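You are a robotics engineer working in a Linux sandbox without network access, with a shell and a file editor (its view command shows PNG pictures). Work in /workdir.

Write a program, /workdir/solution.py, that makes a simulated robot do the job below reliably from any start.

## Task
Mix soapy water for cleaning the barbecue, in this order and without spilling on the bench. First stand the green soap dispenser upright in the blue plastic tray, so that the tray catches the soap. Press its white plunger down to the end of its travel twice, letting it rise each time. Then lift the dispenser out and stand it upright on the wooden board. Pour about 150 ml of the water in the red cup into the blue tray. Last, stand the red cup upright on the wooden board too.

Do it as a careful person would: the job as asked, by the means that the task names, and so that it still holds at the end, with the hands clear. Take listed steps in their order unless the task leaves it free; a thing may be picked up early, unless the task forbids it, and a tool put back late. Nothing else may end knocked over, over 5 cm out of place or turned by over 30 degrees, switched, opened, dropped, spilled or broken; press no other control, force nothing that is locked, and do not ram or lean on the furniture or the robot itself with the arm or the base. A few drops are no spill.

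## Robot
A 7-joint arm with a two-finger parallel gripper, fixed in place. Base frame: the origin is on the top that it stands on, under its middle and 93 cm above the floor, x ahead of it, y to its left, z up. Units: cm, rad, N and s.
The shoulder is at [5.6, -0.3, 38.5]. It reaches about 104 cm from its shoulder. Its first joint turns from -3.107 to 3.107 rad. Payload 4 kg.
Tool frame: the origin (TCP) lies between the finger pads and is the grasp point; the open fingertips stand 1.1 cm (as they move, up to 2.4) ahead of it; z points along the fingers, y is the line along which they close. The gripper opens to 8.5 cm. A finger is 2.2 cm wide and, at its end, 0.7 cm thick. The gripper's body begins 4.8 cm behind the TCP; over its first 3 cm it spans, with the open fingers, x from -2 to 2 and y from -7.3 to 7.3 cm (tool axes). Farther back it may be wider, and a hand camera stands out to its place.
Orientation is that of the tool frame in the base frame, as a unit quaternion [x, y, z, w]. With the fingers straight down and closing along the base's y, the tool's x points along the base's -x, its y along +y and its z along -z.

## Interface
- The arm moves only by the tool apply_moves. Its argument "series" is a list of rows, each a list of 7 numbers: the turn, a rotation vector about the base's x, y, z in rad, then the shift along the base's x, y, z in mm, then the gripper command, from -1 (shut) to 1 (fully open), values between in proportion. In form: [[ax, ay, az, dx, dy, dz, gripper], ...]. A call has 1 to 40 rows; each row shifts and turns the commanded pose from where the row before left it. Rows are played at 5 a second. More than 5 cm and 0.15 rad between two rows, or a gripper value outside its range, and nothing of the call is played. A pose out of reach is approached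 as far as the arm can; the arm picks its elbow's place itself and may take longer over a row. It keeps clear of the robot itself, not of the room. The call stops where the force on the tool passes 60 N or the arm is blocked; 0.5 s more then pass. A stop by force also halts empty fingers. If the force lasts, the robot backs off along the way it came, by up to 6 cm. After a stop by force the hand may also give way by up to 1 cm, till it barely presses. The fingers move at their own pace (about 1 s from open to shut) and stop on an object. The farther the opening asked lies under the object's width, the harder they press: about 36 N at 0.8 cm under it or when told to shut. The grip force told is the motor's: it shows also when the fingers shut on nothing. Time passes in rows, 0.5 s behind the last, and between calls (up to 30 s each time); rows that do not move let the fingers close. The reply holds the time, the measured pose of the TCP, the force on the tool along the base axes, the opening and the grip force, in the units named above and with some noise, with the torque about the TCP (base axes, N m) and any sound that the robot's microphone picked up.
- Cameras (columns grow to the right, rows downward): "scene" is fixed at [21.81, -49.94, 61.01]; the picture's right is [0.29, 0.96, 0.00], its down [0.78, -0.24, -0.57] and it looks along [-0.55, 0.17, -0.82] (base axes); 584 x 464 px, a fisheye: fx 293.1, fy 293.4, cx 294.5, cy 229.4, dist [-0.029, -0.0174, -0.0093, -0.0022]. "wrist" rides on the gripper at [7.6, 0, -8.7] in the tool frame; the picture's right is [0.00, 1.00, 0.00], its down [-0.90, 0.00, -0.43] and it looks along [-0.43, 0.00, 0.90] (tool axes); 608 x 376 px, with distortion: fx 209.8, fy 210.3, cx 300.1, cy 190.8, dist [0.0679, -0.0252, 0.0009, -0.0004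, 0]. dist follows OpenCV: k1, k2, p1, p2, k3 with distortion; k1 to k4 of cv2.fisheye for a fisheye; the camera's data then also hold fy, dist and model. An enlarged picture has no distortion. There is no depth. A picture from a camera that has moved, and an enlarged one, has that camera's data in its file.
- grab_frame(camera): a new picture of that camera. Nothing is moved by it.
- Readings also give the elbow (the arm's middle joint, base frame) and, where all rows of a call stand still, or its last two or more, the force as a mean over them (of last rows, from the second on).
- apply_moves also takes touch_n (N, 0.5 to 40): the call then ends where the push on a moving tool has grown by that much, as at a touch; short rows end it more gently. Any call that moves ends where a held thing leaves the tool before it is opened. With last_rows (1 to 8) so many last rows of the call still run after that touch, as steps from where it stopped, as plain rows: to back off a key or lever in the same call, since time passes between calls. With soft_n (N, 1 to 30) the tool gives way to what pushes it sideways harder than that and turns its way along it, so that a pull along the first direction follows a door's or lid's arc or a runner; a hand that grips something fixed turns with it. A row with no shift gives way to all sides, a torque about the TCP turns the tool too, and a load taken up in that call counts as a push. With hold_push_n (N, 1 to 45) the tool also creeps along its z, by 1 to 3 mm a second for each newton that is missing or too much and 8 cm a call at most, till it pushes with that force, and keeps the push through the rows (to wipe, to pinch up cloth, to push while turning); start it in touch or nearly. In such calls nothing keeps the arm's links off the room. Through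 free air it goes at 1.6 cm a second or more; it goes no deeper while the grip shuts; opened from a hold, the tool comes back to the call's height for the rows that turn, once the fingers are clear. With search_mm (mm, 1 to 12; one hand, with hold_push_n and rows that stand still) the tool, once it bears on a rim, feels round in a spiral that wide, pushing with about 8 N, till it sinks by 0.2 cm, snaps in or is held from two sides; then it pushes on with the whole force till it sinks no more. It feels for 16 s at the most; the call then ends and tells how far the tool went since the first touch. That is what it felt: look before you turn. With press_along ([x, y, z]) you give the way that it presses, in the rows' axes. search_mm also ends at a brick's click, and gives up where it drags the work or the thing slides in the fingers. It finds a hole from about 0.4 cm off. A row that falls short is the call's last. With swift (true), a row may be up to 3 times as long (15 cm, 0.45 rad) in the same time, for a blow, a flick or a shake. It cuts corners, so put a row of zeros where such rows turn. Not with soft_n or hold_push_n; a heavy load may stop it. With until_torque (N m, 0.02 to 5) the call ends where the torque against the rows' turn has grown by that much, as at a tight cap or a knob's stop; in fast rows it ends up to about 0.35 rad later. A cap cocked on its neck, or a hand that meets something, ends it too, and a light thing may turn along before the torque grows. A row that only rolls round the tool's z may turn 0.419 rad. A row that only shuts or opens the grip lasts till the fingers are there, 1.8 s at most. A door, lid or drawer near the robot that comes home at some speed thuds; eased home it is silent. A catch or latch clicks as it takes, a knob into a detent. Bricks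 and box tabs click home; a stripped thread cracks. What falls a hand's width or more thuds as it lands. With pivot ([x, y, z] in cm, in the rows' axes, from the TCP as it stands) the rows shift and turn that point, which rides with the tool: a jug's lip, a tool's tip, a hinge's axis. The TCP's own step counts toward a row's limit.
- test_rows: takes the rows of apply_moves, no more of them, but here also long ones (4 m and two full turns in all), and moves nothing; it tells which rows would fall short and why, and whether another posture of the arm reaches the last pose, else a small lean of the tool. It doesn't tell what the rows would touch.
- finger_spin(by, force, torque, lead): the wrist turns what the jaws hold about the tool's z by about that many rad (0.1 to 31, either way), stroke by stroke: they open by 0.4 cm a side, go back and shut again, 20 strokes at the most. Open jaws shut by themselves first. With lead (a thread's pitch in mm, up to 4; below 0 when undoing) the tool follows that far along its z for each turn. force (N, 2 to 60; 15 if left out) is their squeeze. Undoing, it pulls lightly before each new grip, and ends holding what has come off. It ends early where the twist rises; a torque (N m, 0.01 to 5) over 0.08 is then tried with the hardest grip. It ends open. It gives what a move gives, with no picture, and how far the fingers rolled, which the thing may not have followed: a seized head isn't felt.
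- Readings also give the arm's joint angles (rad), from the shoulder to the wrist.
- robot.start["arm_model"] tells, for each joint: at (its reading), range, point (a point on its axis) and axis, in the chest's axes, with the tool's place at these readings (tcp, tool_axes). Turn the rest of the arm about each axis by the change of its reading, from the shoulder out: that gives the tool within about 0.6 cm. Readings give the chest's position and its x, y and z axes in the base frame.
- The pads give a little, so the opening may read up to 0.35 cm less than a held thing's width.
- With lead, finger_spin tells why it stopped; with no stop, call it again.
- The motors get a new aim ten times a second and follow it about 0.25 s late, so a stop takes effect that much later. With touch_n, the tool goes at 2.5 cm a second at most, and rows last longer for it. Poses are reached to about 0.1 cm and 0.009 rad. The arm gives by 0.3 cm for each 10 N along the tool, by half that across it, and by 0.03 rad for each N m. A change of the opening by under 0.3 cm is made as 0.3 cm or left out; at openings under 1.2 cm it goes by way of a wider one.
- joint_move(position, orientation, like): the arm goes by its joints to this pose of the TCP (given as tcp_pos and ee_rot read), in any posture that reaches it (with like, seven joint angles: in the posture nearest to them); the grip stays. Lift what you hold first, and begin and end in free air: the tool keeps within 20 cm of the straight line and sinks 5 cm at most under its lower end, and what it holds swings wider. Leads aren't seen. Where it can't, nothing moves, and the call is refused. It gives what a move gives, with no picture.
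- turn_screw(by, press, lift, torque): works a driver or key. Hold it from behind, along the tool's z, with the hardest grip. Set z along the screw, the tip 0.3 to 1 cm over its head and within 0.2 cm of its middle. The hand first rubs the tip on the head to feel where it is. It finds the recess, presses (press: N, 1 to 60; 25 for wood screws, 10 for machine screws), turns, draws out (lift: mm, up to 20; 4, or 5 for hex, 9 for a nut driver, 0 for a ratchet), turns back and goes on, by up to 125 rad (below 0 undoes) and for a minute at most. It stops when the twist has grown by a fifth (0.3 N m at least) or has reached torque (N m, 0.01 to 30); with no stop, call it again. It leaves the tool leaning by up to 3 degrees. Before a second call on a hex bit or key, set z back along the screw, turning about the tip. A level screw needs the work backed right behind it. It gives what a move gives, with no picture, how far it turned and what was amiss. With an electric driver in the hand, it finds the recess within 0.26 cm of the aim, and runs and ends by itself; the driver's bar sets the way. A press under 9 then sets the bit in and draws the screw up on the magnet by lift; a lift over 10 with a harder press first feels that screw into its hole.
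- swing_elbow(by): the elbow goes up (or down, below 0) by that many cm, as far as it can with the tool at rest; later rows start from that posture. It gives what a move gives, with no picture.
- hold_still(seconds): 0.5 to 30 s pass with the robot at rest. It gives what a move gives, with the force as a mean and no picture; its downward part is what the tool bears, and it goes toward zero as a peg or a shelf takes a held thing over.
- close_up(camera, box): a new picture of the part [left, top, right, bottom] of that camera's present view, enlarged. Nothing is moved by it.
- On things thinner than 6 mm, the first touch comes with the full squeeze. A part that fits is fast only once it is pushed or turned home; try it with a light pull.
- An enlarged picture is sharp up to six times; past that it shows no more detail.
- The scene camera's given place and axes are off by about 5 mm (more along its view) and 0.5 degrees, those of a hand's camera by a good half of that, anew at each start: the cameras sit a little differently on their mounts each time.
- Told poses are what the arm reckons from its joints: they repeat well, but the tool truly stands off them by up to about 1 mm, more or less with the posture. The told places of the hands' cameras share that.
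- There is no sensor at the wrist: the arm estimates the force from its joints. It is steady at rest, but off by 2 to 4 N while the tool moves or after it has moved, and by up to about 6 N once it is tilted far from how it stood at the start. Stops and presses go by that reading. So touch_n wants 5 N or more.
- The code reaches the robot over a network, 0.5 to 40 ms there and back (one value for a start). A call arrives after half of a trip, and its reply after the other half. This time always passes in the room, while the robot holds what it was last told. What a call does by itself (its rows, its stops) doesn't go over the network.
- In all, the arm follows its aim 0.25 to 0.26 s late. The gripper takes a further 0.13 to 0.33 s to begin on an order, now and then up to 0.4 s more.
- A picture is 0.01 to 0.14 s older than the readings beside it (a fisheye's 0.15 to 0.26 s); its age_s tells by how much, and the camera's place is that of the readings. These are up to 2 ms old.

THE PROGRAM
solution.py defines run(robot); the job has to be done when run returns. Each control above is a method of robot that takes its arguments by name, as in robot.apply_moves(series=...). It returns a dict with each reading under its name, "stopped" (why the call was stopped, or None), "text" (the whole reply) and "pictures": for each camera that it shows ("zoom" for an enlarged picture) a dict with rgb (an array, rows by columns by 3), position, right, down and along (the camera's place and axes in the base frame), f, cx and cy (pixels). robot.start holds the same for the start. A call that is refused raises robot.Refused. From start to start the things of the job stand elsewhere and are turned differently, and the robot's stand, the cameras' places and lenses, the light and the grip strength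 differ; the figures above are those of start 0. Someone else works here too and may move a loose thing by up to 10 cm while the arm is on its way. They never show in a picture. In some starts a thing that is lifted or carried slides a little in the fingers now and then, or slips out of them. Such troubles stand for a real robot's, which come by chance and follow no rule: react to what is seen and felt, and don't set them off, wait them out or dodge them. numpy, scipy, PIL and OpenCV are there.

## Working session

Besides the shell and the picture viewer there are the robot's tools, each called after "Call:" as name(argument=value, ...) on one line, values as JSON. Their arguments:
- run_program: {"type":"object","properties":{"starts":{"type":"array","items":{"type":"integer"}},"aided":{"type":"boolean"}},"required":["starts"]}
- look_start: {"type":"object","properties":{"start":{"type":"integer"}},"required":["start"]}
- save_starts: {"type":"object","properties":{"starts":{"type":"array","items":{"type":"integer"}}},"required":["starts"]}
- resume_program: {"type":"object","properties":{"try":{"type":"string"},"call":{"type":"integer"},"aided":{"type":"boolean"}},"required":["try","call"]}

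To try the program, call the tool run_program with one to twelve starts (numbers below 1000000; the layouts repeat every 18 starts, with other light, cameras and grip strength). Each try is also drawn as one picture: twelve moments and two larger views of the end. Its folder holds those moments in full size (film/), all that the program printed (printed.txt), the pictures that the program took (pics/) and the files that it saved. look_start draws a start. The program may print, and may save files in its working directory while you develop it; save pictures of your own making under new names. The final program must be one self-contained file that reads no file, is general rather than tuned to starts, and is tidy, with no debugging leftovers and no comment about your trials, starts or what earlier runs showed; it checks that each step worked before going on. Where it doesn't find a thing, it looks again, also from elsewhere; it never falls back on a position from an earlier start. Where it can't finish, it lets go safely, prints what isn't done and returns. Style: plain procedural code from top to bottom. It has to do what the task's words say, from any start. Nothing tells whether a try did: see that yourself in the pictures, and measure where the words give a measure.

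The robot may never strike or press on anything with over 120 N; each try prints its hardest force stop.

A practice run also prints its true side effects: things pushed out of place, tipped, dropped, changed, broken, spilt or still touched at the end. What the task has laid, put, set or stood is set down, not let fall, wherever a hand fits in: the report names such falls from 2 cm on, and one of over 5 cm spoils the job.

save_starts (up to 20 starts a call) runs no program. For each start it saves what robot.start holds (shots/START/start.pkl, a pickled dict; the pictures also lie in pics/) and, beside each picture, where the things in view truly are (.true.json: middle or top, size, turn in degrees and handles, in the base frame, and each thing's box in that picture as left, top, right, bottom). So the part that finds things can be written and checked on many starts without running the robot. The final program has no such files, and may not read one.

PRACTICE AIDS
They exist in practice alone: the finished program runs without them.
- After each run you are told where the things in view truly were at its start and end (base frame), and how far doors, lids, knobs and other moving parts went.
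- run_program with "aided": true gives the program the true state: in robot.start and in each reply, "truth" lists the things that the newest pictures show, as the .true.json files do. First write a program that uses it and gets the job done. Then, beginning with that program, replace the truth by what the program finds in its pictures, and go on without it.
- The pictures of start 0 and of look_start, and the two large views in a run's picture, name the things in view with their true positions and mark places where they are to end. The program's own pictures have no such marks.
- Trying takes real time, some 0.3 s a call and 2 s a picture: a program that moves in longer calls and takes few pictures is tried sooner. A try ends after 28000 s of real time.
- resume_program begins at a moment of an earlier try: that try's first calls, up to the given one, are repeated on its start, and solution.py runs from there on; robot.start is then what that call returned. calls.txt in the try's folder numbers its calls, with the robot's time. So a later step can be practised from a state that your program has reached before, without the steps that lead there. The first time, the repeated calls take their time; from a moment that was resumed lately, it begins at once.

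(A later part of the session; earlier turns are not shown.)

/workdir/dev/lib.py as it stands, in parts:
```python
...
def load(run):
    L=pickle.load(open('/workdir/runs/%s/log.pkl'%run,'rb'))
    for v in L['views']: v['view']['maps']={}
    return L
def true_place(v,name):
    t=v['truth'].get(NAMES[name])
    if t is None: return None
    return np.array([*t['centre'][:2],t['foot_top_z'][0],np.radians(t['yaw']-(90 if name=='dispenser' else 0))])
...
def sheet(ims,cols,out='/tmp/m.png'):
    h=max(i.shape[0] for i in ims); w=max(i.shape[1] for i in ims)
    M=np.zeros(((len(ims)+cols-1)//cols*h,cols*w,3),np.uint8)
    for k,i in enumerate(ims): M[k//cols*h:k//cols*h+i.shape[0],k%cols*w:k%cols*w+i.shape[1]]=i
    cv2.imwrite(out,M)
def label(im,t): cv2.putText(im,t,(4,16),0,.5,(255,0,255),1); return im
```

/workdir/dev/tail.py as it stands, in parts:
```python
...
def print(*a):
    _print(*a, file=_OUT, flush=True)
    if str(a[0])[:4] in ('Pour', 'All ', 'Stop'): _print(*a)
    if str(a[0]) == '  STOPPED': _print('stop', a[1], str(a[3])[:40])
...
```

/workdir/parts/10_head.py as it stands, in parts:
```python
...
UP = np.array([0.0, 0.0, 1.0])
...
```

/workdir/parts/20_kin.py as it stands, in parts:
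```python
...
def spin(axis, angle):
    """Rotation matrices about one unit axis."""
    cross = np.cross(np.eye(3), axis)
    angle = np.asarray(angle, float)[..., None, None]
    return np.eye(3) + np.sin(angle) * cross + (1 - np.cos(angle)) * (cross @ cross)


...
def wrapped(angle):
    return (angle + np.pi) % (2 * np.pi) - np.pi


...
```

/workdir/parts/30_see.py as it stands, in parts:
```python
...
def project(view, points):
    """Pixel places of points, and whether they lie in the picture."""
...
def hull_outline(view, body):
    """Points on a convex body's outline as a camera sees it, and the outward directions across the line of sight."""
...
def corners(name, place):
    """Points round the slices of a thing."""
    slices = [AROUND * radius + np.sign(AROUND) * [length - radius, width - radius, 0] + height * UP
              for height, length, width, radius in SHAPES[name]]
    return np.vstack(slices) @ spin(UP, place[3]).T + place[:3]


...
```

View /workdir/runs/020_start5/film.png

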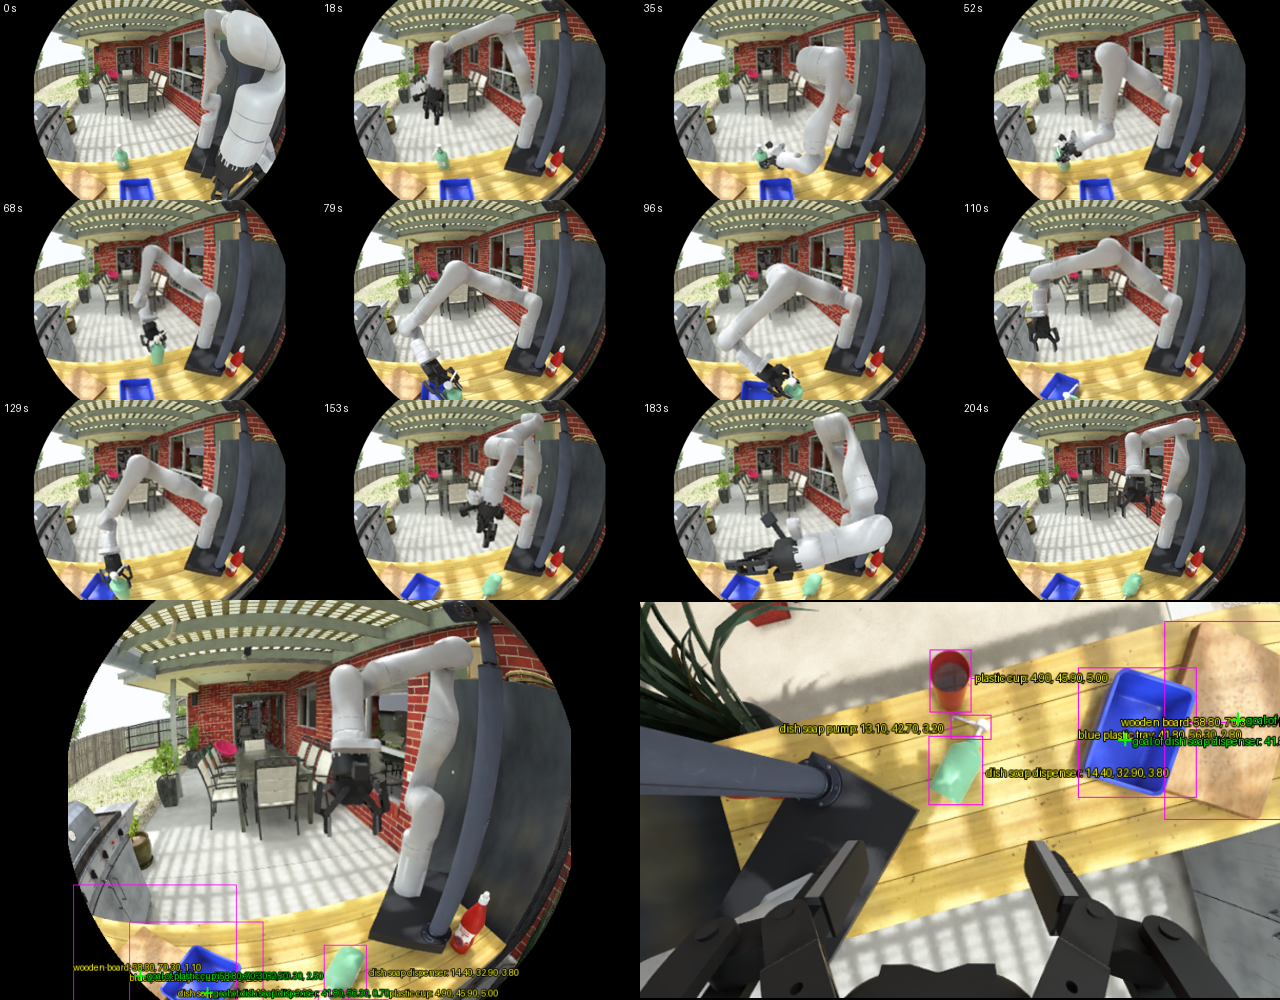

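```bash
cd /workdir/dev && cat > inhand.py <<'E'
from lib import *
for run in sys.argv[1:]:
    L=load(run); print(run); last={}; prev=None
    for n,name,k,r in L['log']:
        if 'tcp_pos' not in r: continue
        R=Rotation.from_quat(r['ee_rot']).as_matrix(); p=np.array(r['tcp_pos']); h=np.arctan2(R[1,2],R[0,2]); o=''; key=None
        for t in r.get('truth',[]):
            if 'tilt' not in t: continue
            c=np.array(t['centre'])
            if t['name'] in ('dish soap dispenser','plastic cup') and np.linalg.norm(c[:2]-p[:2])<6 and 5<r['width']<8.2:
                rel=(c-p)@spin(UP,h); key=rel
                if prev is None or np.abs(rel-prev).max()>.3: o+=' %s rel %s tilt %s'%(t['name'][-3:],rel,t['tilt']); prev=rel
                last.pop(t['name'],None)
            else:
                if t['name'] in last and np.linalg.norm(c-last[t['name']][0])>.5: o+=' MOVED %s %s since %d, tcp %.0f off'%(t['name'][-5:],(c-last[t['name']][0]).round(1),last[t['name']][1],np.linalg.norm(c-p))
                last[t['name']]=c,n
        if r['width']>8.2: prev=None
        if o or 'left' in (r['stopped'] or ''): print(' ',n,name[:6],'%.1f'%r['clock'],'z %.1f dip %.0f'%(p[2],np.degrees(-np.arcsin(R[2,2]))),'w',r['width'],'F',r['grip_force'],o,(r['stopped'] or '')[:30])
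E
python inhand.py 020_start5 020_start11 020_start13 020_start7
```

```text
020_start5
  28 apply_ 40.0 z 7.6 dip 32 w 7.4 F 43.9  ser rel [-0.08  0.02 -1.02] tilt 0 
  29 apply_ 41.9 z 13.6 dip 32 w 7.4 F 43.9  ser rel [ 0.12  0.04 -3.5 ] tilt 0 
  56 joint_ 76.6 z 15.9 dip 31 w 7.35 F 44.6  ser rel [ 0.27  0.06 -4.09] tilt 3 MOVED  tray [3.2 3.6 0. ] since 55, tcp 17 off 
  57 joint_ 78.0 z 16.4 dip 32 w 7.35 F 43.5  MOVED  tray [3.7 3.4 0. ] since 56, tcp 17 off 
  75 joint_ 98.8 z 16.4 dip 31 w 7.35 F 43.6  MOVED  tray [9.1 2.7 2.9] since 74, tcp 15 off MOVED board [3.5 0.9 0. ] since 74, tcp 33 off 
  77 apply_ 101.6 z 11.2 dip 32 w 7.35 F 44.2  MOVED  tray [ 1.  -0.3 -0.5] since 75, tcp 12 off MOVED board [0.9 0.3 0. ] since 75, tcp 32 off 
  79 apply_ 104.6 z 11.1 dip 33 w 8.53 F 0.1  MOVED  tray [-0.6  0.2 -1.7] since 78, tcp 13 off 
  95 apply_ 124.7 z 7.7 dip 32 w 7.45 F 44.0  ser rel [ 0.02  0.02 -1.11] tilt 0 
  105 joint_ 136.7 z 15.5 dip 31 w 5.92 F 0.1  ser rel [  2.96   3.64 -11.67] tilt 90 the held thing left the tool; 
020_start11
  31 apply_ 51.4 z 7.5 dip 32 w 7.48 F 23.8  ser rel [-0.18 -0.03 -0.94] tilt 0 
  89 apply_ 139.9 z 8.0 dip 25 w 7.48 F 24.2  ser rel [-0.35  0.06 -0.96] tilt 0 
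  98 joint_ 155.1 z 14.6 dip 25 w 7.41 F 23.7  ser rel [-0.46  0.09 -1.55] tilt 1 
  102 apply_ 160.4 z 10.8 dip 25 w 7.41 F 23.3  ser rel [-0.47  0.06 -1.95] tilt 0 stopped in row 12: the force o
  127 apply_ 198.0 z 7.2 dip 30 w 6.96 F 24.2  cup rel [ 0.13  0.03 -2.2 ] tilt 0 
  152 apply_ 234.0 z 13.6 dip 77 w 6.96 F 24.0  cup rel [ 2.06  0.   -0.74] tilt 73 
  154 apply_ 241.8 z 15.1 dip 30 w 6.96 F 23.5  cup rel [ 0.2   0.03 -2.14] tilt 1 
  161 joint_ 251.0 z 15.8 dip 30 w 6.85 F 23.7  cup rel [ 0.27 -0.05 -1.65] tilt 3 
  162 joint_ 252.4 z 15.8 dip 30 w 6.76 F 23.5  cup rel [ 0.33 -0.02 -1.15] tilt 5 
  167 joint_ 258.0 z 15.3 dip 30 w 6.64 F 23.1  cup rel [ 0.51  0.05 -0.61] tilt 7 
  169 joint_ 261.1 z 14.0 dip 30 w 6.57 F 22.5  cup rel [ 0.62  0.03 -0.13] tilt 8 
  196 joint_ 302.6 z 16.0 dip 30 w 6.48 F 20.1  cup rel [0.85 0.1  0.4 ] tilt 10 
  202 apply_ 312.8 z 13.9 dip 30 w 6.4 F 23.5  cup rel [1.04 0.1  0.76] tilt 11 
  206 joint_ 318.3 z 13.9 dip 30 w 6.31 F 22.0  cup rel [1.22 0.   1.11] tilt 13 
020_start13
  33 joint_ 52.2 z 12.7 dip 25 w 8.51 F 0.0  MOVED enser [ 2.6 -4.4  0. ] since 32, tcp 14 off 
  52 apply_ 76.0 z 7.6 dip 25 w 7.4 F 42.9  ser rel [-0.15  0.05 -0.96] tilt 0 
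  124 apply_ 191.9 z 8.1 dip 25 w 7.49 F 42.6  ser rel [-0.02  0.06 -1.08] tilt 0 
  125 apply_ 194.2 z 16.5 dip 25 w 7.36 F 43.0  ser rel [-0.05  0.01 -4.2 ] tilt 0 
  127 joint_ 197.1 z 14.8 dip 25 w 7.36 F 42.7  MOVED  tray [-10.6  -9.3   0. ] since 125, tcp 13 off 
  128 joint_ 198.6 z 13.3 dip 25 w 7.36 F 43.0  MOVED  tray [-5.2 -2.   0. ] since 127, tcp 13 off 
  130 joint_ 201.6 z 14.2 dip 25 w 7.36 F 42.5  MOVED  tray [-0.9  0.9  0. ] since 129, tcp 13 off 
  131 joint_ 203.0 z 15.1 dip 25 w 7.36 F 43.1  MOVED  tray [-7.1 12.7  0. ] since 130, tcp 14 off 
  132 joint_ 204.4 z 16.0 dip 25 w 7.36 F 42.9  MOVED  tray [-2. 10.  0.] since 131, tcp 15 off 
  136 joint_ 209.6 z 15.2 dip 25 w 7.36 F 42.5  MOVED  tray [ 0.8 -5.2  0. ] since 134, tcp 13 off 
  137 joint_ 211.0 z 14.4 dip 25 w 7.36 F 42.6  MOVED  tray [  3.9 -10.8   0. ] since 136, tcp 13 off 
  138 joint_ 212.6 z 14.3 dip 25 w 7.36 F 42.9  MOVED  tray [-4.1 -8.   6. ] since 137, tcp 14 off MOVED board [-1.9 -0.5  0. ] since 137, tcp 21 off 
  139 joint_ 214.4 z 14.3 dip 25 w 7.36 F 42.6  MOVED  tray [ 2.2  0.4 -6. ] since 138, tcp 23 off 
  169 apply_ 258.0 z 7.2 dip 30 w 7.04 F 43.1  cup rel [ 0.25  0.03 -2.16] tilt 0 
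  179 joint_ 274.6 z 16.2 dip 30 w 6.8 F 42.6  cup rel [ 0.49  0.01 -1.62] tilt 6 
  194 joint_ 297.4 z 13.7 dip 30 w 6.71 F 43.0  cup rel [ 0.6  -0.04 -1.25] tilt 8 
020_start7
  37 apply_ 57.8 z 7.7 dip 32 w 7.48 F 23.7  ser rel [-0.15 -0.04 -1.13] tilt 0 
  110 apply_ 175.8 z 7.7 dip 25 w 7.45 F 24.0  ser rel [-0.49 -0.11 -0.73] tilt 0 
  120 joint_ 193.8 z 13.9 dip 25 w 6.04 F 0.8  ser rel [-0.92  0.14 -5.09] tilt 0 the held thing left the tool; 
  122 apply_ 197.5 z 17.2 dip 25 w 8.52 F 0.0  MOVED enser [-0.2  0.8  0. ] since 121, tcp 10 off 
  123 joint_ 202.1 z 34.3 dip -15 w 8.52 F 0.1  MOVED enser [-1.1  0.1  0. ] since 122, tcp 28 off 
  154 joint_ 247.9 z 16.2 dip 32 w 8.52 F 0.1  MOVED enser [ 4.7 -7.8  0. ] since 153, tcp 15 off 
  173 apply_ 268.1 z 9.9 dip 32 w 7.48 F 24.0  ser rel [-0.07 -0.03 -1.09] tilt 0 
  174 apply_ 269.7 z 14.5 dip 32 w 5.97 F 0.2  ser rel [ 0.17 -0.13 -5.67] tilt 0 stopped in row 5: the held thi
  188 apply_ 289.1 z 9.8 dip 32 w 7.48 F 23.7  ser rel [ 0.12 -0.08 -0.96] tilt 0 
  227 apply_ 346.4 z 7.2 dip 38 w 7.04 F 24.2  cup rel [ 0.19 -0.   -2.2 ] tilt 0 
  250 apply_ 379.2 z 13.9 dip 46 w 6.95 F 23.3  cup rel [ 1.44  1.43 -0.75] tilt 75 
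  252 apply_ 386.9 z 15.2 dip 38 w 6.89 F 23.7  cup rel [ 0.46  0.01 -1.86] tilt 3 
  258 joint_ 395.5 z 13.3 dip 38 w 6.8 F 23.8  cup rel [ 0.64 -0.01 -1.43] tilt 5 
```

```bash
cd /workdir/dev && cat > ih1.py <<'E'
from lib import *
ims=[]
for run in ('020_start5','020_start13','020_start11','020_start7','020_start3','020_start9'):
    L=load(run); seen=set()
    for v in L['views']:
        V=v['view']
        if not v['held'] or v['held']['name']!='dispenser' or V['rgb'].shape[:2]!=(376,608): continue
        t=true_place(v,'dispenser'); key=(round(t[2]-V['tcp'][2]+.2),round(v['held']['dip'],2),round(v['held']['turn'],2))
        if key in seen: continue
        seen.add(key); im=V['rgb'][...,::-1].copy()
        P,N=hull_outline(V,corners('dispenser',t)); u,w,ok=project(V,P)
        for a,b in zip(u[ok],w[ok]): cv2.circle(im,(int(a),int(b)),1,(0,0,255),-1)
        ims.append(label(im[:,104:504].copy(),'%s %d dip %.0f turn %.0f grip %.1f'%(run[9:],v['n'],np.degrees(v['held']['dip']),np.degrees(wrapped(v['held']['turn'])),V['tcp'][2]-t[2])))
print(len(ims)); sheet([cv2.resize(i,None,fx=.8,fy=.8,interpolation=cv2.INTER_AREA) for i in ims[:12]],4)
E
python ih1.py
```

```text
16
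```

View /tmp/m.png

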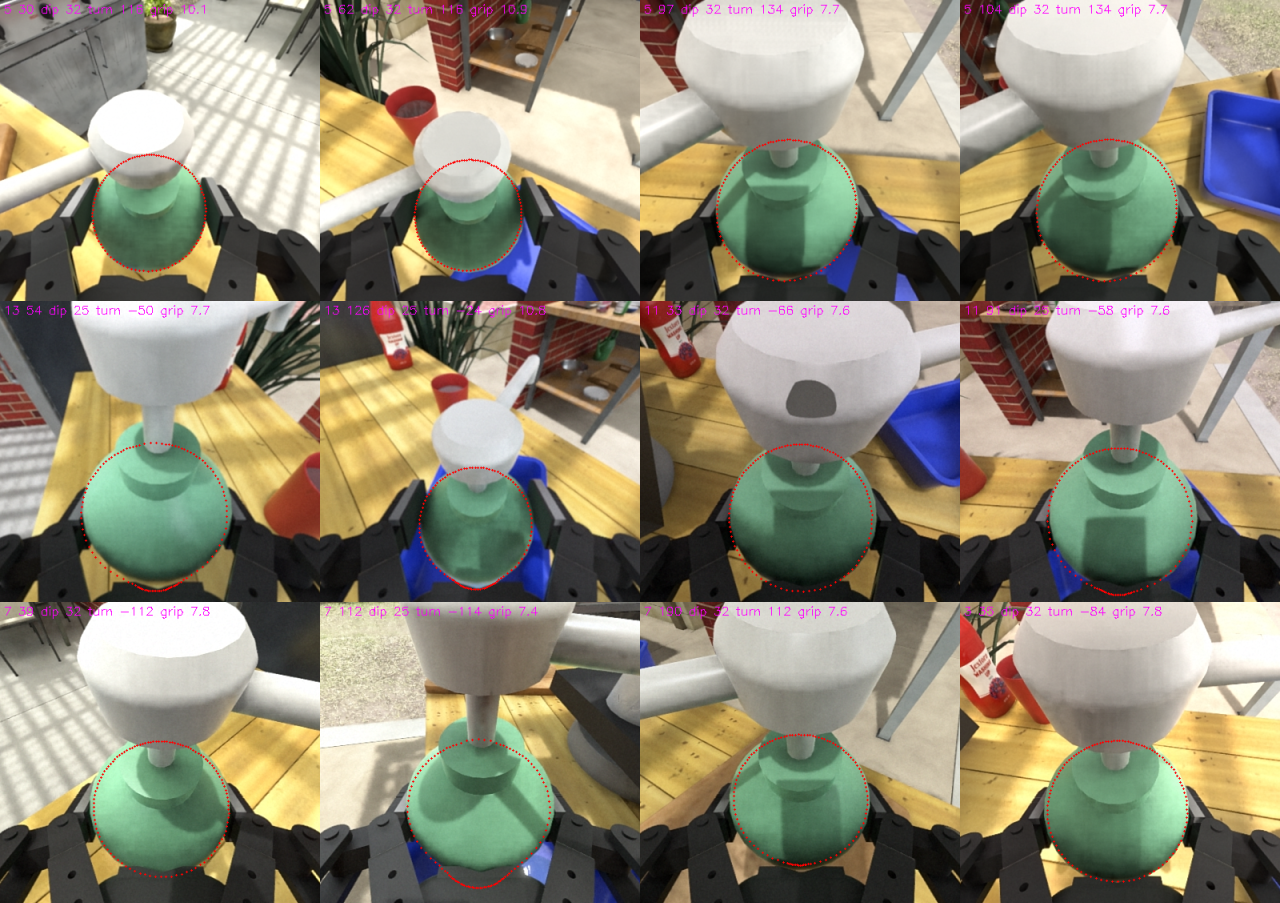

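```bash
cd /workdir && wc -l parts/* && cat parts/10_head.py parts/20_kin.py
```

```text
   82 parts/10_head.py
  262 parts/20_kin.py
  242 parts/30_see.py
  245 parts/40_move.py
  253 parts/50_task.py
  107 parts/60_pour.py
   26 parts/90_run.py
 1217 total
"""Mix soapy water: dispenser into the tray, two pumps, dispenser onto the board,
150 ml from the cup into the tray, cup onto the board.  Units: cm, rad, N, ml.

The state of the work is kept in one dict, `job`.  The place of a thing is
[x, y, z of its foot, turn]; the dispenser's turn is the direction of its spout.
"""
import cv2
import numpy as np
from scipy.spatial.distance import cdist
from scipy.spatial.transform import Rotation

UP = np.array([0.0, 0.0, 1.0])
AROUND = np.array([(np.cos(a), np.sin(a), 0.0) for a in np.radians(np.arange(3.75, 360, 7.5))])
POUR_ML = 150.0

# Shapes, as slices: height, half length, half width, radius of the corners.
SHAPES = {
    "bench": [(0.0, 82.5, 25.0, 0.5)],
    "board": [(0.0, 18.0, 12.5, 1.0), (2.2, 18.0, 12.5, 1.0)],
    "tray": [(0.0, 9.0, 6.0, 1.5), (5.5, 10.5, 7.5, 2.2)],
    "dispenser": [(0.0, 3.6, 3.6, 3.6), (0.6, 3.8, 3.8, 3.8), (9.4, 3.8, 3.8, 3.8), (11.8, 1.6, 1.6, 1.6)],
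    "cup": [(0.0, 2.8, 2.8, 2.8), (10.0, 3.7, 3.7, 3.7)],
    "bottle": [(8.5, 3.4, 2.3, 2.3), (11.0, 3.95, 2.3, 2.3), (13.5, 3.5, 2.2, 2.2), (19.0, 1.3, 1.3, 1.3)],
}
# Near its foot a glossy thing takes on the colour of what it stands on; between these heights it does not.
CLEAR_HEIGHTS = {"dispenser": (4.0, 11.6), "cup": (3.0, 11.0), "bottle": (9.2, 18.7)}
TURN_STEPS = {"bench": 1.5, "board": 6, "tray": 6, "bottle": 30}  # degrees between the turns that are tried
PLUNGER_TOP, PLUNGER_TRAVEL = 17.6, 1.3
SPOUT_LENGTH, SPOUT_HEIGHT = 8.3, 16.8
CUP_HEIGHT, CUP_MOUTH = 10.0, 3.56
CUP_INSIDE = ([0.4, CUP_HEIGHT], [2.71, CUP_MOUTH])  # heights and radii
OVER_THE_LIP = 12.0  # ml that stand higher than the lip when the flow stops
MOST_TILT = 1.45

# What the arm keeps clear of, as upright blocks: offset along the turn, half length, half width, radius, height.
BLOCKS = {
    "bench": [(0.0, 82.5, 25.0, 0.5, 0.3)],
    "unknown": [(0.0, 82.5, 25.0, 0.5, 23.5)],
    "board": [(0.0, 18.0, 12.5, 1.0, 2.5)],
    "tray": [(0.0, 11.0, 8.0, 2.2, 5.7)],
    "dispenser": [(0.0, 4.4, 4.4, 4.4, 12.0), (3.5, 5.8, 2.2, 2.2, 18.2)],
    "cup": [(0.0, 4.3, 4.3, 4.3, 10.5)],
    "bottle": [(0.0, 5.0, 5.0, 5.0, 23.5)],
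}
# The robot's own plate, column and mast, and the blind spot behind the mast:
# x, y, turn, half length, half width, radius, height.
STAND = [(0.0, 4.5, 0.0, 11.5, 17.5, 1.0, 10.5), (6.0, 0.0, 0.0, 7.0, 7.0, 7.0, 45.0),
         (-6.5, 17.0, 0.0, 4.0, 4.0, 4.0, 95.0), (-17.0, 12.0, 0.0, 7.0, 9.0, 6.0, 23.5)]
# The hand as balls in the tool frame: x, y, z, radius.
HAND = np.array([(0, 4.6, 0, 1.2), (0, -4.6, 0, 1.2), (0, 5.2, -3, 1.7), (0, -5.2, -3, 1.7), (0, 5.2, -6.3, 2.2),
                 (0, -5.2, -6.3, 2.2), (0, 0, -11.5, 4.1), (0, 0, -15.5, 4.2), (0, 0, -20, 4.4), (0, 0, -25.5, 4.6),
                 (8.1, 0, -10, 2.0), (5.3, 0, -11.5, 1.2), (6, 2.6, -15.6, 2.3), (6, -2.6, -15.6, 2.3),
                 (-4, 0, -10.2, 2.6)])
PAD = ([-0.98, 0.98], [4.25, 5.03], [-2.5, 1.04])  # an open finger's end, as bounds in x, y and z
FINGERTIP = np.array([-1.1, 0.0, 2.3])  # the lower edge of the shut fingers' ends
# A carried thing as balls in its own frame.
LOADS = {
    "dispenser": [(2, 0, 2, 2.4), (-2, 0, 2, 2.4), (0, 2, 2, 2.4), (0, -2, 2, 2.4), (0, 0, 7.5, 4.3), (0, 0, 12.5, 2.4),
                  (0, 0, 16.4, 2.0), (2.8, 0, 16.7, 1.3), (5.2, 0, 16.7, 1.3), (7.6, 0, 16.3, 1.5)],
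    "cup": [(0, 0, 2.5, 3.6), (0, 0, 8.5, 4.2)],
}
# Joint angles between which straight moves keep the arm's posture.
EASY_LOW = np.array([-2.85, -2.0, -2.7, 0.17, -2.7, -1.85, -2.7])
EASY_HIGH = np.array([2.15, 2.0, 2.7, 2.35, 2.7, 1.85, 2.7])
WEIGHTS = {None: 0.0, "dispenser": 5.5, "cup": 2.8}
MOST_TORQUE = 34.3  # N m that the shoulder lifts
BLOCKED = 50.0  # the cost from which a posture or a path is not used

CAMERA = np.array([7.6, 0.0, -8.7])  # the hand camera in the tool frame
CAMERA_ALONG, CAMERA_DOWN = np.array([-0.43, 0.0, 0.9]), np.array([-0.9, 0.0, -0.43])
# The least quality of fit at which a thing counts as seen.
SEEN = {"tray": 0.42, "board": 0.2, "dispenser": 0.38, "cup": 0.48, "bottle": 0.3}

HEADINGS = np.radians(np.arange(0, 360, 10.0))
GRIP_DIPS = {"dispenser": np.radians([18.0, 25.0, 32.0, 40.0]), "cup": np.radians([16.0, 23.0, 30.0, 38.0])}
GRIP_HEIGHT = {"dispenser": 7.6, "cup": 7.2}
GRIP_WIDTH = {"dispenser": 7.45, "cup": 7.05}
GRIP_SHORT = 0.3  # the TCP stays this far short of a thing's axis
STAND_OFF = 12.0
# For each support: the height at which things stand on it, and how far they are lifted to clear it.
SUPPORTS = {"tray": (0.4, 8.5), "board": (2.2, 4.5), "bench": (0.0, 6.0)}
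OPEN, SHUT = 1.0, -1.0


# ---------------------------------------------------------------- geometry

def spin(axis, angle):
    """Rotation matrices about one unit axis."""
    cross = np.cross(np.eye(3), axis)
    angle = np.asarray(angle, float)[..., None, None]
    return np.eye(3) + np.sin(angle) * cross + (1 - np.cos(angle)) * (cross @ cross)


def level(heading):
    """Level unit vectors."""
    return np.stack([np.cos(heading), np.sin(heading), np.zeros_like(heading)], -1)


def facing(heading, dip):
    """Tool axes: the fingers point along the heading and dip below level, the camera is on top."""
    return spin(UP, heading) @ spin([0, 1, 0], dip) @ np.array([[0.0, 0, 1], [0, -1, 0], [1, 0, 0]])


def wrapped(angle):
    return (angle + np.pi) % (2 * np.pi) - np.pi


def ramp(x, low, high):
    return np.clip((x - low) / (high - low), 0, 1)


def combinations(*values):
    """Every combination of the given values, as one flat array for each."""
    return [grid.ravel() for grid in np.meshgrid(*values, indexing="ij")]


def local(place, points):
    """Points in the frame of a thing."""
    return (points - place[:3]) @ spin(UP, place[3])


def outside(x, y, length, width, radius):
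    """Signed distance from a rounded rectangle with the given half sides."""
    x, y = np.abs(x) - length + radius, np.abs(y) - width + radius
    return np.hypot(np.maximum(x, 0), np.maximum(y, 0)) + np.minimum(np.maximum(x, y), 0) - radius


# ---------------------------------------------------------------- the arm's joints

def arm_model(start):
    model, chest = start["arm_model"], np.array(start["chest position"])
    axis = np.array(model["axis"], float)
    tool = Rotation.from_matrix(np.array(model["tool_axes"]).T).as_matrix()
    return {"at": np.array(model["at"]), "range": np.array(model["range"]), "point": model["point"] + chest,
            "axis": axis / np.linalg.norm(axis, axis=1, keepdims=True), "tcp": model["tcp"] + chest, "tool": tool}


def chain(arm, q):
    """The joints' points and axes, the TCP and the tool axes for arrays of joint angles."""
    turn, shift = np.tile(np.eye(3), q.shape[:-1] + (1, 1)), np.zeros(q.shape[:-1] + (3,))
    points, axes = [], []
    for i in range(7):
        points.append(turn @ arm["point"][i] + shift)
        axes.append(turn @ arm["axis"][i])
        turn = turn @ spin(arm["axis"][i], q[..., i] - arm["at"][i])
        shift = points[i] - turn @ arm["point"][i]
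    return np.stack(points, -2), np.stack(axes, -2), turn @ arm["tcp"] + shift, turn @ arm["tool"]


def least_motion(effects, miss):
    """The smallest joint motion that makes up a miss, from each joint's effect on it."""
    square = effects.swapaxes(-1, -2) @ effects + 1e-5 * np.eye(miss.shape[-1])
    return (effects @ np.linalg.solve(square, miss[..., None]))[..., 0]


def follow(arm, q, tcp, tool, rounds):
    """Joint angles after a short straight move to a pose, and whether the pose is reached."""
    for _ in range(rounds):
        points, axes, at, held = chain(arm, q)
        miss = np.concatenate([(tcp - at) / 100, np.cross(held, tool, axis=-2).sum(-1) / 2], -1)
        effects = np.concatenate([np.cross(axes, at[..., None, :] - points) / 100, axes], -1)
        q = q + np.clip(least_motion(effects, miss), -0.4, 0.4)
    return q, np.abs(miss).max(-1) < 0.003


def postures(arm, tcp, tool):
    """Rough joint angles for each pose, with the elbow swung to either side and the wrist bent either way."""
    shoulder, elbow, wrist = arm["point"][1::2]
    upper, fore, hand = (np.linalg.norm(v) for v in (elbow - shoulder, wrist - elbow, arm["tcp"] - wrist))
    q3, side = combinations([-1.3, -0.9, -0.45, 0, 0.45, 0.9, 1.3], [-1, 1])
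    x, y, z = (tcp - hand * tool[:, :, 2] - (arm["point"][0] * [1, 1, 0] + shoulder * UP)).T[:, :, None]
    q4 = np.arccos(np.clip((x * x + y * y + z * z - upper ** 2 - fore ** 2) / (2 * upper * fore), -1, 0.995))
    a, b, c = fore * np.sin(q4) * np.cos(q3), -fore * np.sin(q4) * np.sin(q3), upper + fore * np.cos(q4)
    q2 = np.arccos(np.clip(z / np.hypot(a, c), -1, 1)) - np.arctan2(a, c)
    q1 = wrapped(np.arctan2(y, x) - np.arctan2(b, a * np.cos(q2) + c * np.sin(q2)))
    forearm = spin(UP, q1) @ spin([0, 1, 0], q2) @ spin(UP, -q3) @ spin([0, 1, 0], q4)
    rest = forearm.swapaxes(-1, -2) @ tool[:, None] * [-1, -1, 1]
    q5 = -np.arctan2(side * rest[..., 1, 2], side * rest[..., 0, 2])
    q6 = side * np.arccos(np.clip(rest[..., 2, 2], -1, 1))
    q7 = -np.arctan2(side * rest[..., 2, 1], -side * rest[..., 2, 0])
    return np.stack(np.broadcast_arrays(q1, q2, q3, q4, q5, q6, q7), -1)


def kept_upright(arm, q, up, height):
    """The nearest joint angles at which the tool-frame vector `up` points up and the TCP is at a height."""
    for _ in range(5):
        points, axes, tcp, tool = chain(arm, q)
        effects = np.append(axes[..., :2], np.cross(axes, tcp[..., None, :] - points)[..., 2:] / 50, -1)
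        miss = np.append(np.cross(tool @ up, UP)[..., :2], (height - tcp[..., 2:]) / 50, -1)
        q = q + np.clip(least_motion(effects, miss), -0.5, 0.5)
    return q


def shoulder_torque(arm, q, name):
    """The torque on the shoulder from the weight of the arm and of a thing in the hand."""
    points, axes, tcp, _ = chain(arm, q)
    masses = ((18.2, points[..., 3, :]), (20.1, points[..., 5, :]), (10.5 + WEIGHTS[name], tcp))
    levers = sum(weight * (place - points[..., 1, :]) for weight, place in masses)
    return np.abs(np.cross(levers, axes[..., 1, :])[..., 2]) / 100


# ---------------------------------------------------------------- keeping clear

def arm_balls(job, q):
    """Centres and radii of balls round the upper arm (the first five), forearm, hand and load."""
    points, axes, tcp, tool = chain(job["arm"], q)
    shoulder, elbow, wrist = points[..., 1, :], points[..., 3, :], points[..., 5, :]
    links = [shoulder + s * (elbow - shoulder) for s in (0.35, 0.55, 0.75)]
    links += [elbow + s * axes[..., 3, :] for s in (-3.2, 3.2)]
    links += [elbow + s * (wrist - elbow) for s in (0.25, 0.5, 0.75)]
    links += [wrist + s * axes[..., 5, :] for s in (-2.6, 2.6)]
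    hand = np.vstack([HAND, job["held"]["balls"]]) if job["held"] else HAND
    centres = np.concatenate([np.stack(links, -2), tcp[..., None, :] + hand[:, :3] @ tool.swapaxes(-1, -2)], -2)
    return centres, np.concatenate([[5.0] * 5, [4.6] * 3, [4.4] * 2, hand[:, 3]])


def crowding(job, q, handled=None):
    """Costs of how near the arm comes to each thing but the handled one, to its own stand and to the room."""
    centres, radii = arm_balls(dict(job, held=None) if handled else job, q)
    x, y, z = np.moveaxis(centres.astype(np.float32), -1, 0)
    radii = radii.astype(np.float32)
    blocks = [(*(place[:2] + offset * level(place[3])[:2]), place[3], length, width, radius, place[2] + height)
              for name, place in job["things"].items() if name != handled
              for offset, length, width, radius, height in BLOCKS[name]]
    gaps = []
    for number, block in enumerate(STAND + blocks):
        bx, by, turn, length, width, radius, top = map(float, block)
        cos, sin = float(np.cos(turn)), float(np.sin(turn))
        side = outside((x - bx) * cos + (y - by) * sin, (y - by) * cos - (x - bx) * sin, length, width, radius)
        gap = outside(np.maximum(side, -20) + 20, np.maximum(z - top, -20) + 20, 20, 20, 0) - radii
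        gaps.append(gap[..., 5 if number < 2 else 0:].min(-1))
    apart = np.linalg.norm(centres[..., :3, None, :] - centres[..., None, 10:, :], axis=-1)
    gaps.append((apart - radii[10:]).min((-1, -2)) - 5.5)
    # Furniture stands at the bench's ends and corners, and nets hang above its edge away from the robot.
    bench = job["things"]["bench"]
    along, across, _ = np.moveaxis(local(bench, centres), -1, 0)
    robot_across = local(bench, job["arm"]["point"][0])[1]
    outward = np.abs(across) if abs(robot_across) < 5 else -np.sign(robot_across) * across
    for room in (82.0 - np.abs(along), 93.0 - z, outside(outward - 22.5, z - 167, 4.5, 100, 2),
                 outside(np.hypot(np.abs(along) - 85, outward - 52), np.maximum(z, 0), 24, 30, 10)):
        gaps.append((room - radii).min(-1))
    gaps = np.stack(gaps, -1)
    overhang = ramp((np.abs(across) + radii).max(-1, keepdims=True), 28, 60)
    return np.append(ramp(gaps, 5, 0) ** 2 + BLOCKED * (gaps < 0) - 10 * np.minimum(gaps, 0), overhang, -1)


def strain(job, q, name):
    """Cost of bearing a thing so far out that the shoulder can hardly lift it."""
    over = shoulder_torque(job["arm"], q, name) - MOST_TORQUE
    return ramp(over, -3, 0) ** 2 + 8 * np.maximum(over, 0)


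def awkwardness(q):
    """Cost of joints near their ends and of a swung elbow."""
    room = np.minimum(q - EASY_LOW, EASY_HIGH - q)
    return (ramp(room, 0.35, 0) ** 2 + BLOCKED * (room < 0)).sum(-1) + 0.3 * np.abs(q[..., 2])


def sorted_ways(ways, count):
    order = np.argsort(ways["cost"])[:min(count, np.sum(ways["cost"] < BLOCKED))]
    return {key: values[order] for key, values in ways.items()}


def stances(job, tcp, tool, extra, handled=None, **labels):
    """Ways to run tracks of poses (track, step, ...) by straight moves, the cheapest first.

    Each way has its cost, its joint angles at the first pose, and its track's poses and labels.
    """
    tool = np.broadcast_to(tool, tcp.shape[:2] + (3, 3))
    borne = job["held"]["name"] if job["held"] else handled
    rough = postures(job["arm"], tcp[:, 0], tool[:, 0])
    usable = ((rough > EASY_LOW - 0.15) & (rough < EASY_HIGH + 0.15)).all(-1) & (extra < BLOCKED)[:, None]
    track, kind = np.nonzero(usable)
    first = q = rough[track, kind]
    cost = np.zeros(len(q))
    for step in range(tcp.shape[1]):
        before = q
        q, reached = follow(job["arm"], q, tcp[track, step], tool[track, step], 4 if step == 0 else 3)
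        first, jump = (q, 0.0) if step == 0 else (first, np.abs(q - before).max(-1))
        cost = np.maximum(cost, awkwardness(q) + crowding(job, q, handled).sum(-1) + strain(job, q, borne)
                          + 2 * ramp(jump, 0.3, 0.6))
        keep = reached & (cost < BLOCKED) & (jump < 0.6)
        track, first, q, cost = track[keep], first[keep], q[keep], cost[keep]
    ways = {key: values[track] for key, values in dict(labels, tcp=tcp, tool=tool).items()}
    return sorted_ways(dict(ways, cost=cost + extra[track], q=first), 4000)


def chained(ways, later):
    """Ways made dearer by the cheapest later way with the same grip, and by the joints' motion to it."""
    ways = sorted_ways(ways, 1200)
    onward = later["cost"] + 0.6 * cdist(ways["q"], later["q"])
    for key in {"dip", "turn"} & set(ways) & set(later):
        onward += BLOCKED * (ways[key][:, None] != later[key])
    return sorted_ways(dict(ways, cost=ways["cost"] + onward.min(1, initial=BLOCKED)), 1200)


def unsafe_to_carry(job, tcp):
    """Cost of holding a thing high, or elsewhere than over the free bench."""
    edge = outside(*np.moveaxis(local(job["things"]["bench"], tcp), -1, 0)[:2], *SHAPES["bench"][0][1:])
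    plate = outside(tcp[..., 0] - STAND[0][0], tcp[..., 1] - STAND[0][1], *STAND[0][3:6])
    return 3 * ramp(edge, -7, 3) ** 2 + 2 * ramp(plate, 7, 0) ** 2 + 4 * ramp(tcp[..., 2], 14, 34)


def judged_paths(job, goals, bends):
    """Joint-space paths from the present posture to goals, their faults and their costs.

    `bends` holds waves for the seven joints and for the height of a load, which stays upright.
    """
    arm, held, steps = job["arm"], job["held"], np.linspace(0, 1, 33)[:, None]
    waves = np.sin(np.pi * steps * [1, 2, 3]) @ bends
    paths = job["q"] + steps * (goals[:, None] - job["q"]) + waves[..., :7]
    if held:
        rise = chain(arm, goals)[2][:, None, 2:] - job["tcp"][2]
        paths = kept_upright(arm, paths, held["axes"][:, 2], job["tcp"][2] + steps * rise + 12 * waves[..., 7:])
    paths[:, 0], paths[:, -1] = job["q"], goals
    near = np.append(crowding(job, paths), strain(job, paths, held and held["name"])[..., None], -1)
    if held:
        _, _, tcp, tool = chain(arm, paths)
        leaning = BLOCKED * ramp(np.linalg.norm(tool @ held["axes"][:, 2] - UP, axis=-1), 0.06, 0.12)
        near = np.append(near, np.stack([unsafe_to_carry(job, tcp), leaning], -1), -1)
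    # Nearness that the path begins or ends with is no fault of the path, as long as it fades.
    near = np.maximum(near - near[:, :1] * ramp(steps, 0.5, 0.1) - near[:, -1:] * ramp(steps, 0.5, 0.9), 0).sum(-1)
    beyond = np.maximum(arm["range"][:, 0] + 0.04 - paths, paths - arm["range"][:, 1] + 0.04)[:, 2:]
    hops = np.linalg.norm(np.diff(paths, axis=1), axis=-1)
    faults = near.max(1) + 4 * near.mean(1) + (BLOCKED * (beyond > 0) + 50 * np.maximum(beyond, 0)).max((1, 2))
    faults += BLOCKED * ramp(hops.max(1), 0.4, 0.6)
    return paths, faults, faults + (0.6 if held else 0.3) * hops.sum(1)


def route(job, goal):
    """The best path to a goal that a search among bent paths finds, and its faults."""
    mean, spread = np.zeros((3, 8)), np.outer([0.45, 0.2, 0.1], np.ones(8))
    best, best_faults, best_cost = None, np.inf, np.inf
    for attempt in range(14):
        bends = mean + spread * job["dice"].standard_normal((110, 3, 8)) if attempt else mean[None]
        paths, faults, cost = judged_paths(job, goal[None], bends)
        order = np.argsort(cost)
        if cost[order[0]] < best_cost:
            best, best_faults, best_cost = paths[order[0]], faults[order[0]], cost[order[0]]
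        if best_faults < 0.3 and attempt not in (1, 2, 3):
            break
        if attempt:
            mean, spread = bends[order[:12]].mean(0), 0.5 * spread + 0.6 * bends[order[:12]].std(0)
    return best, best_faults
```

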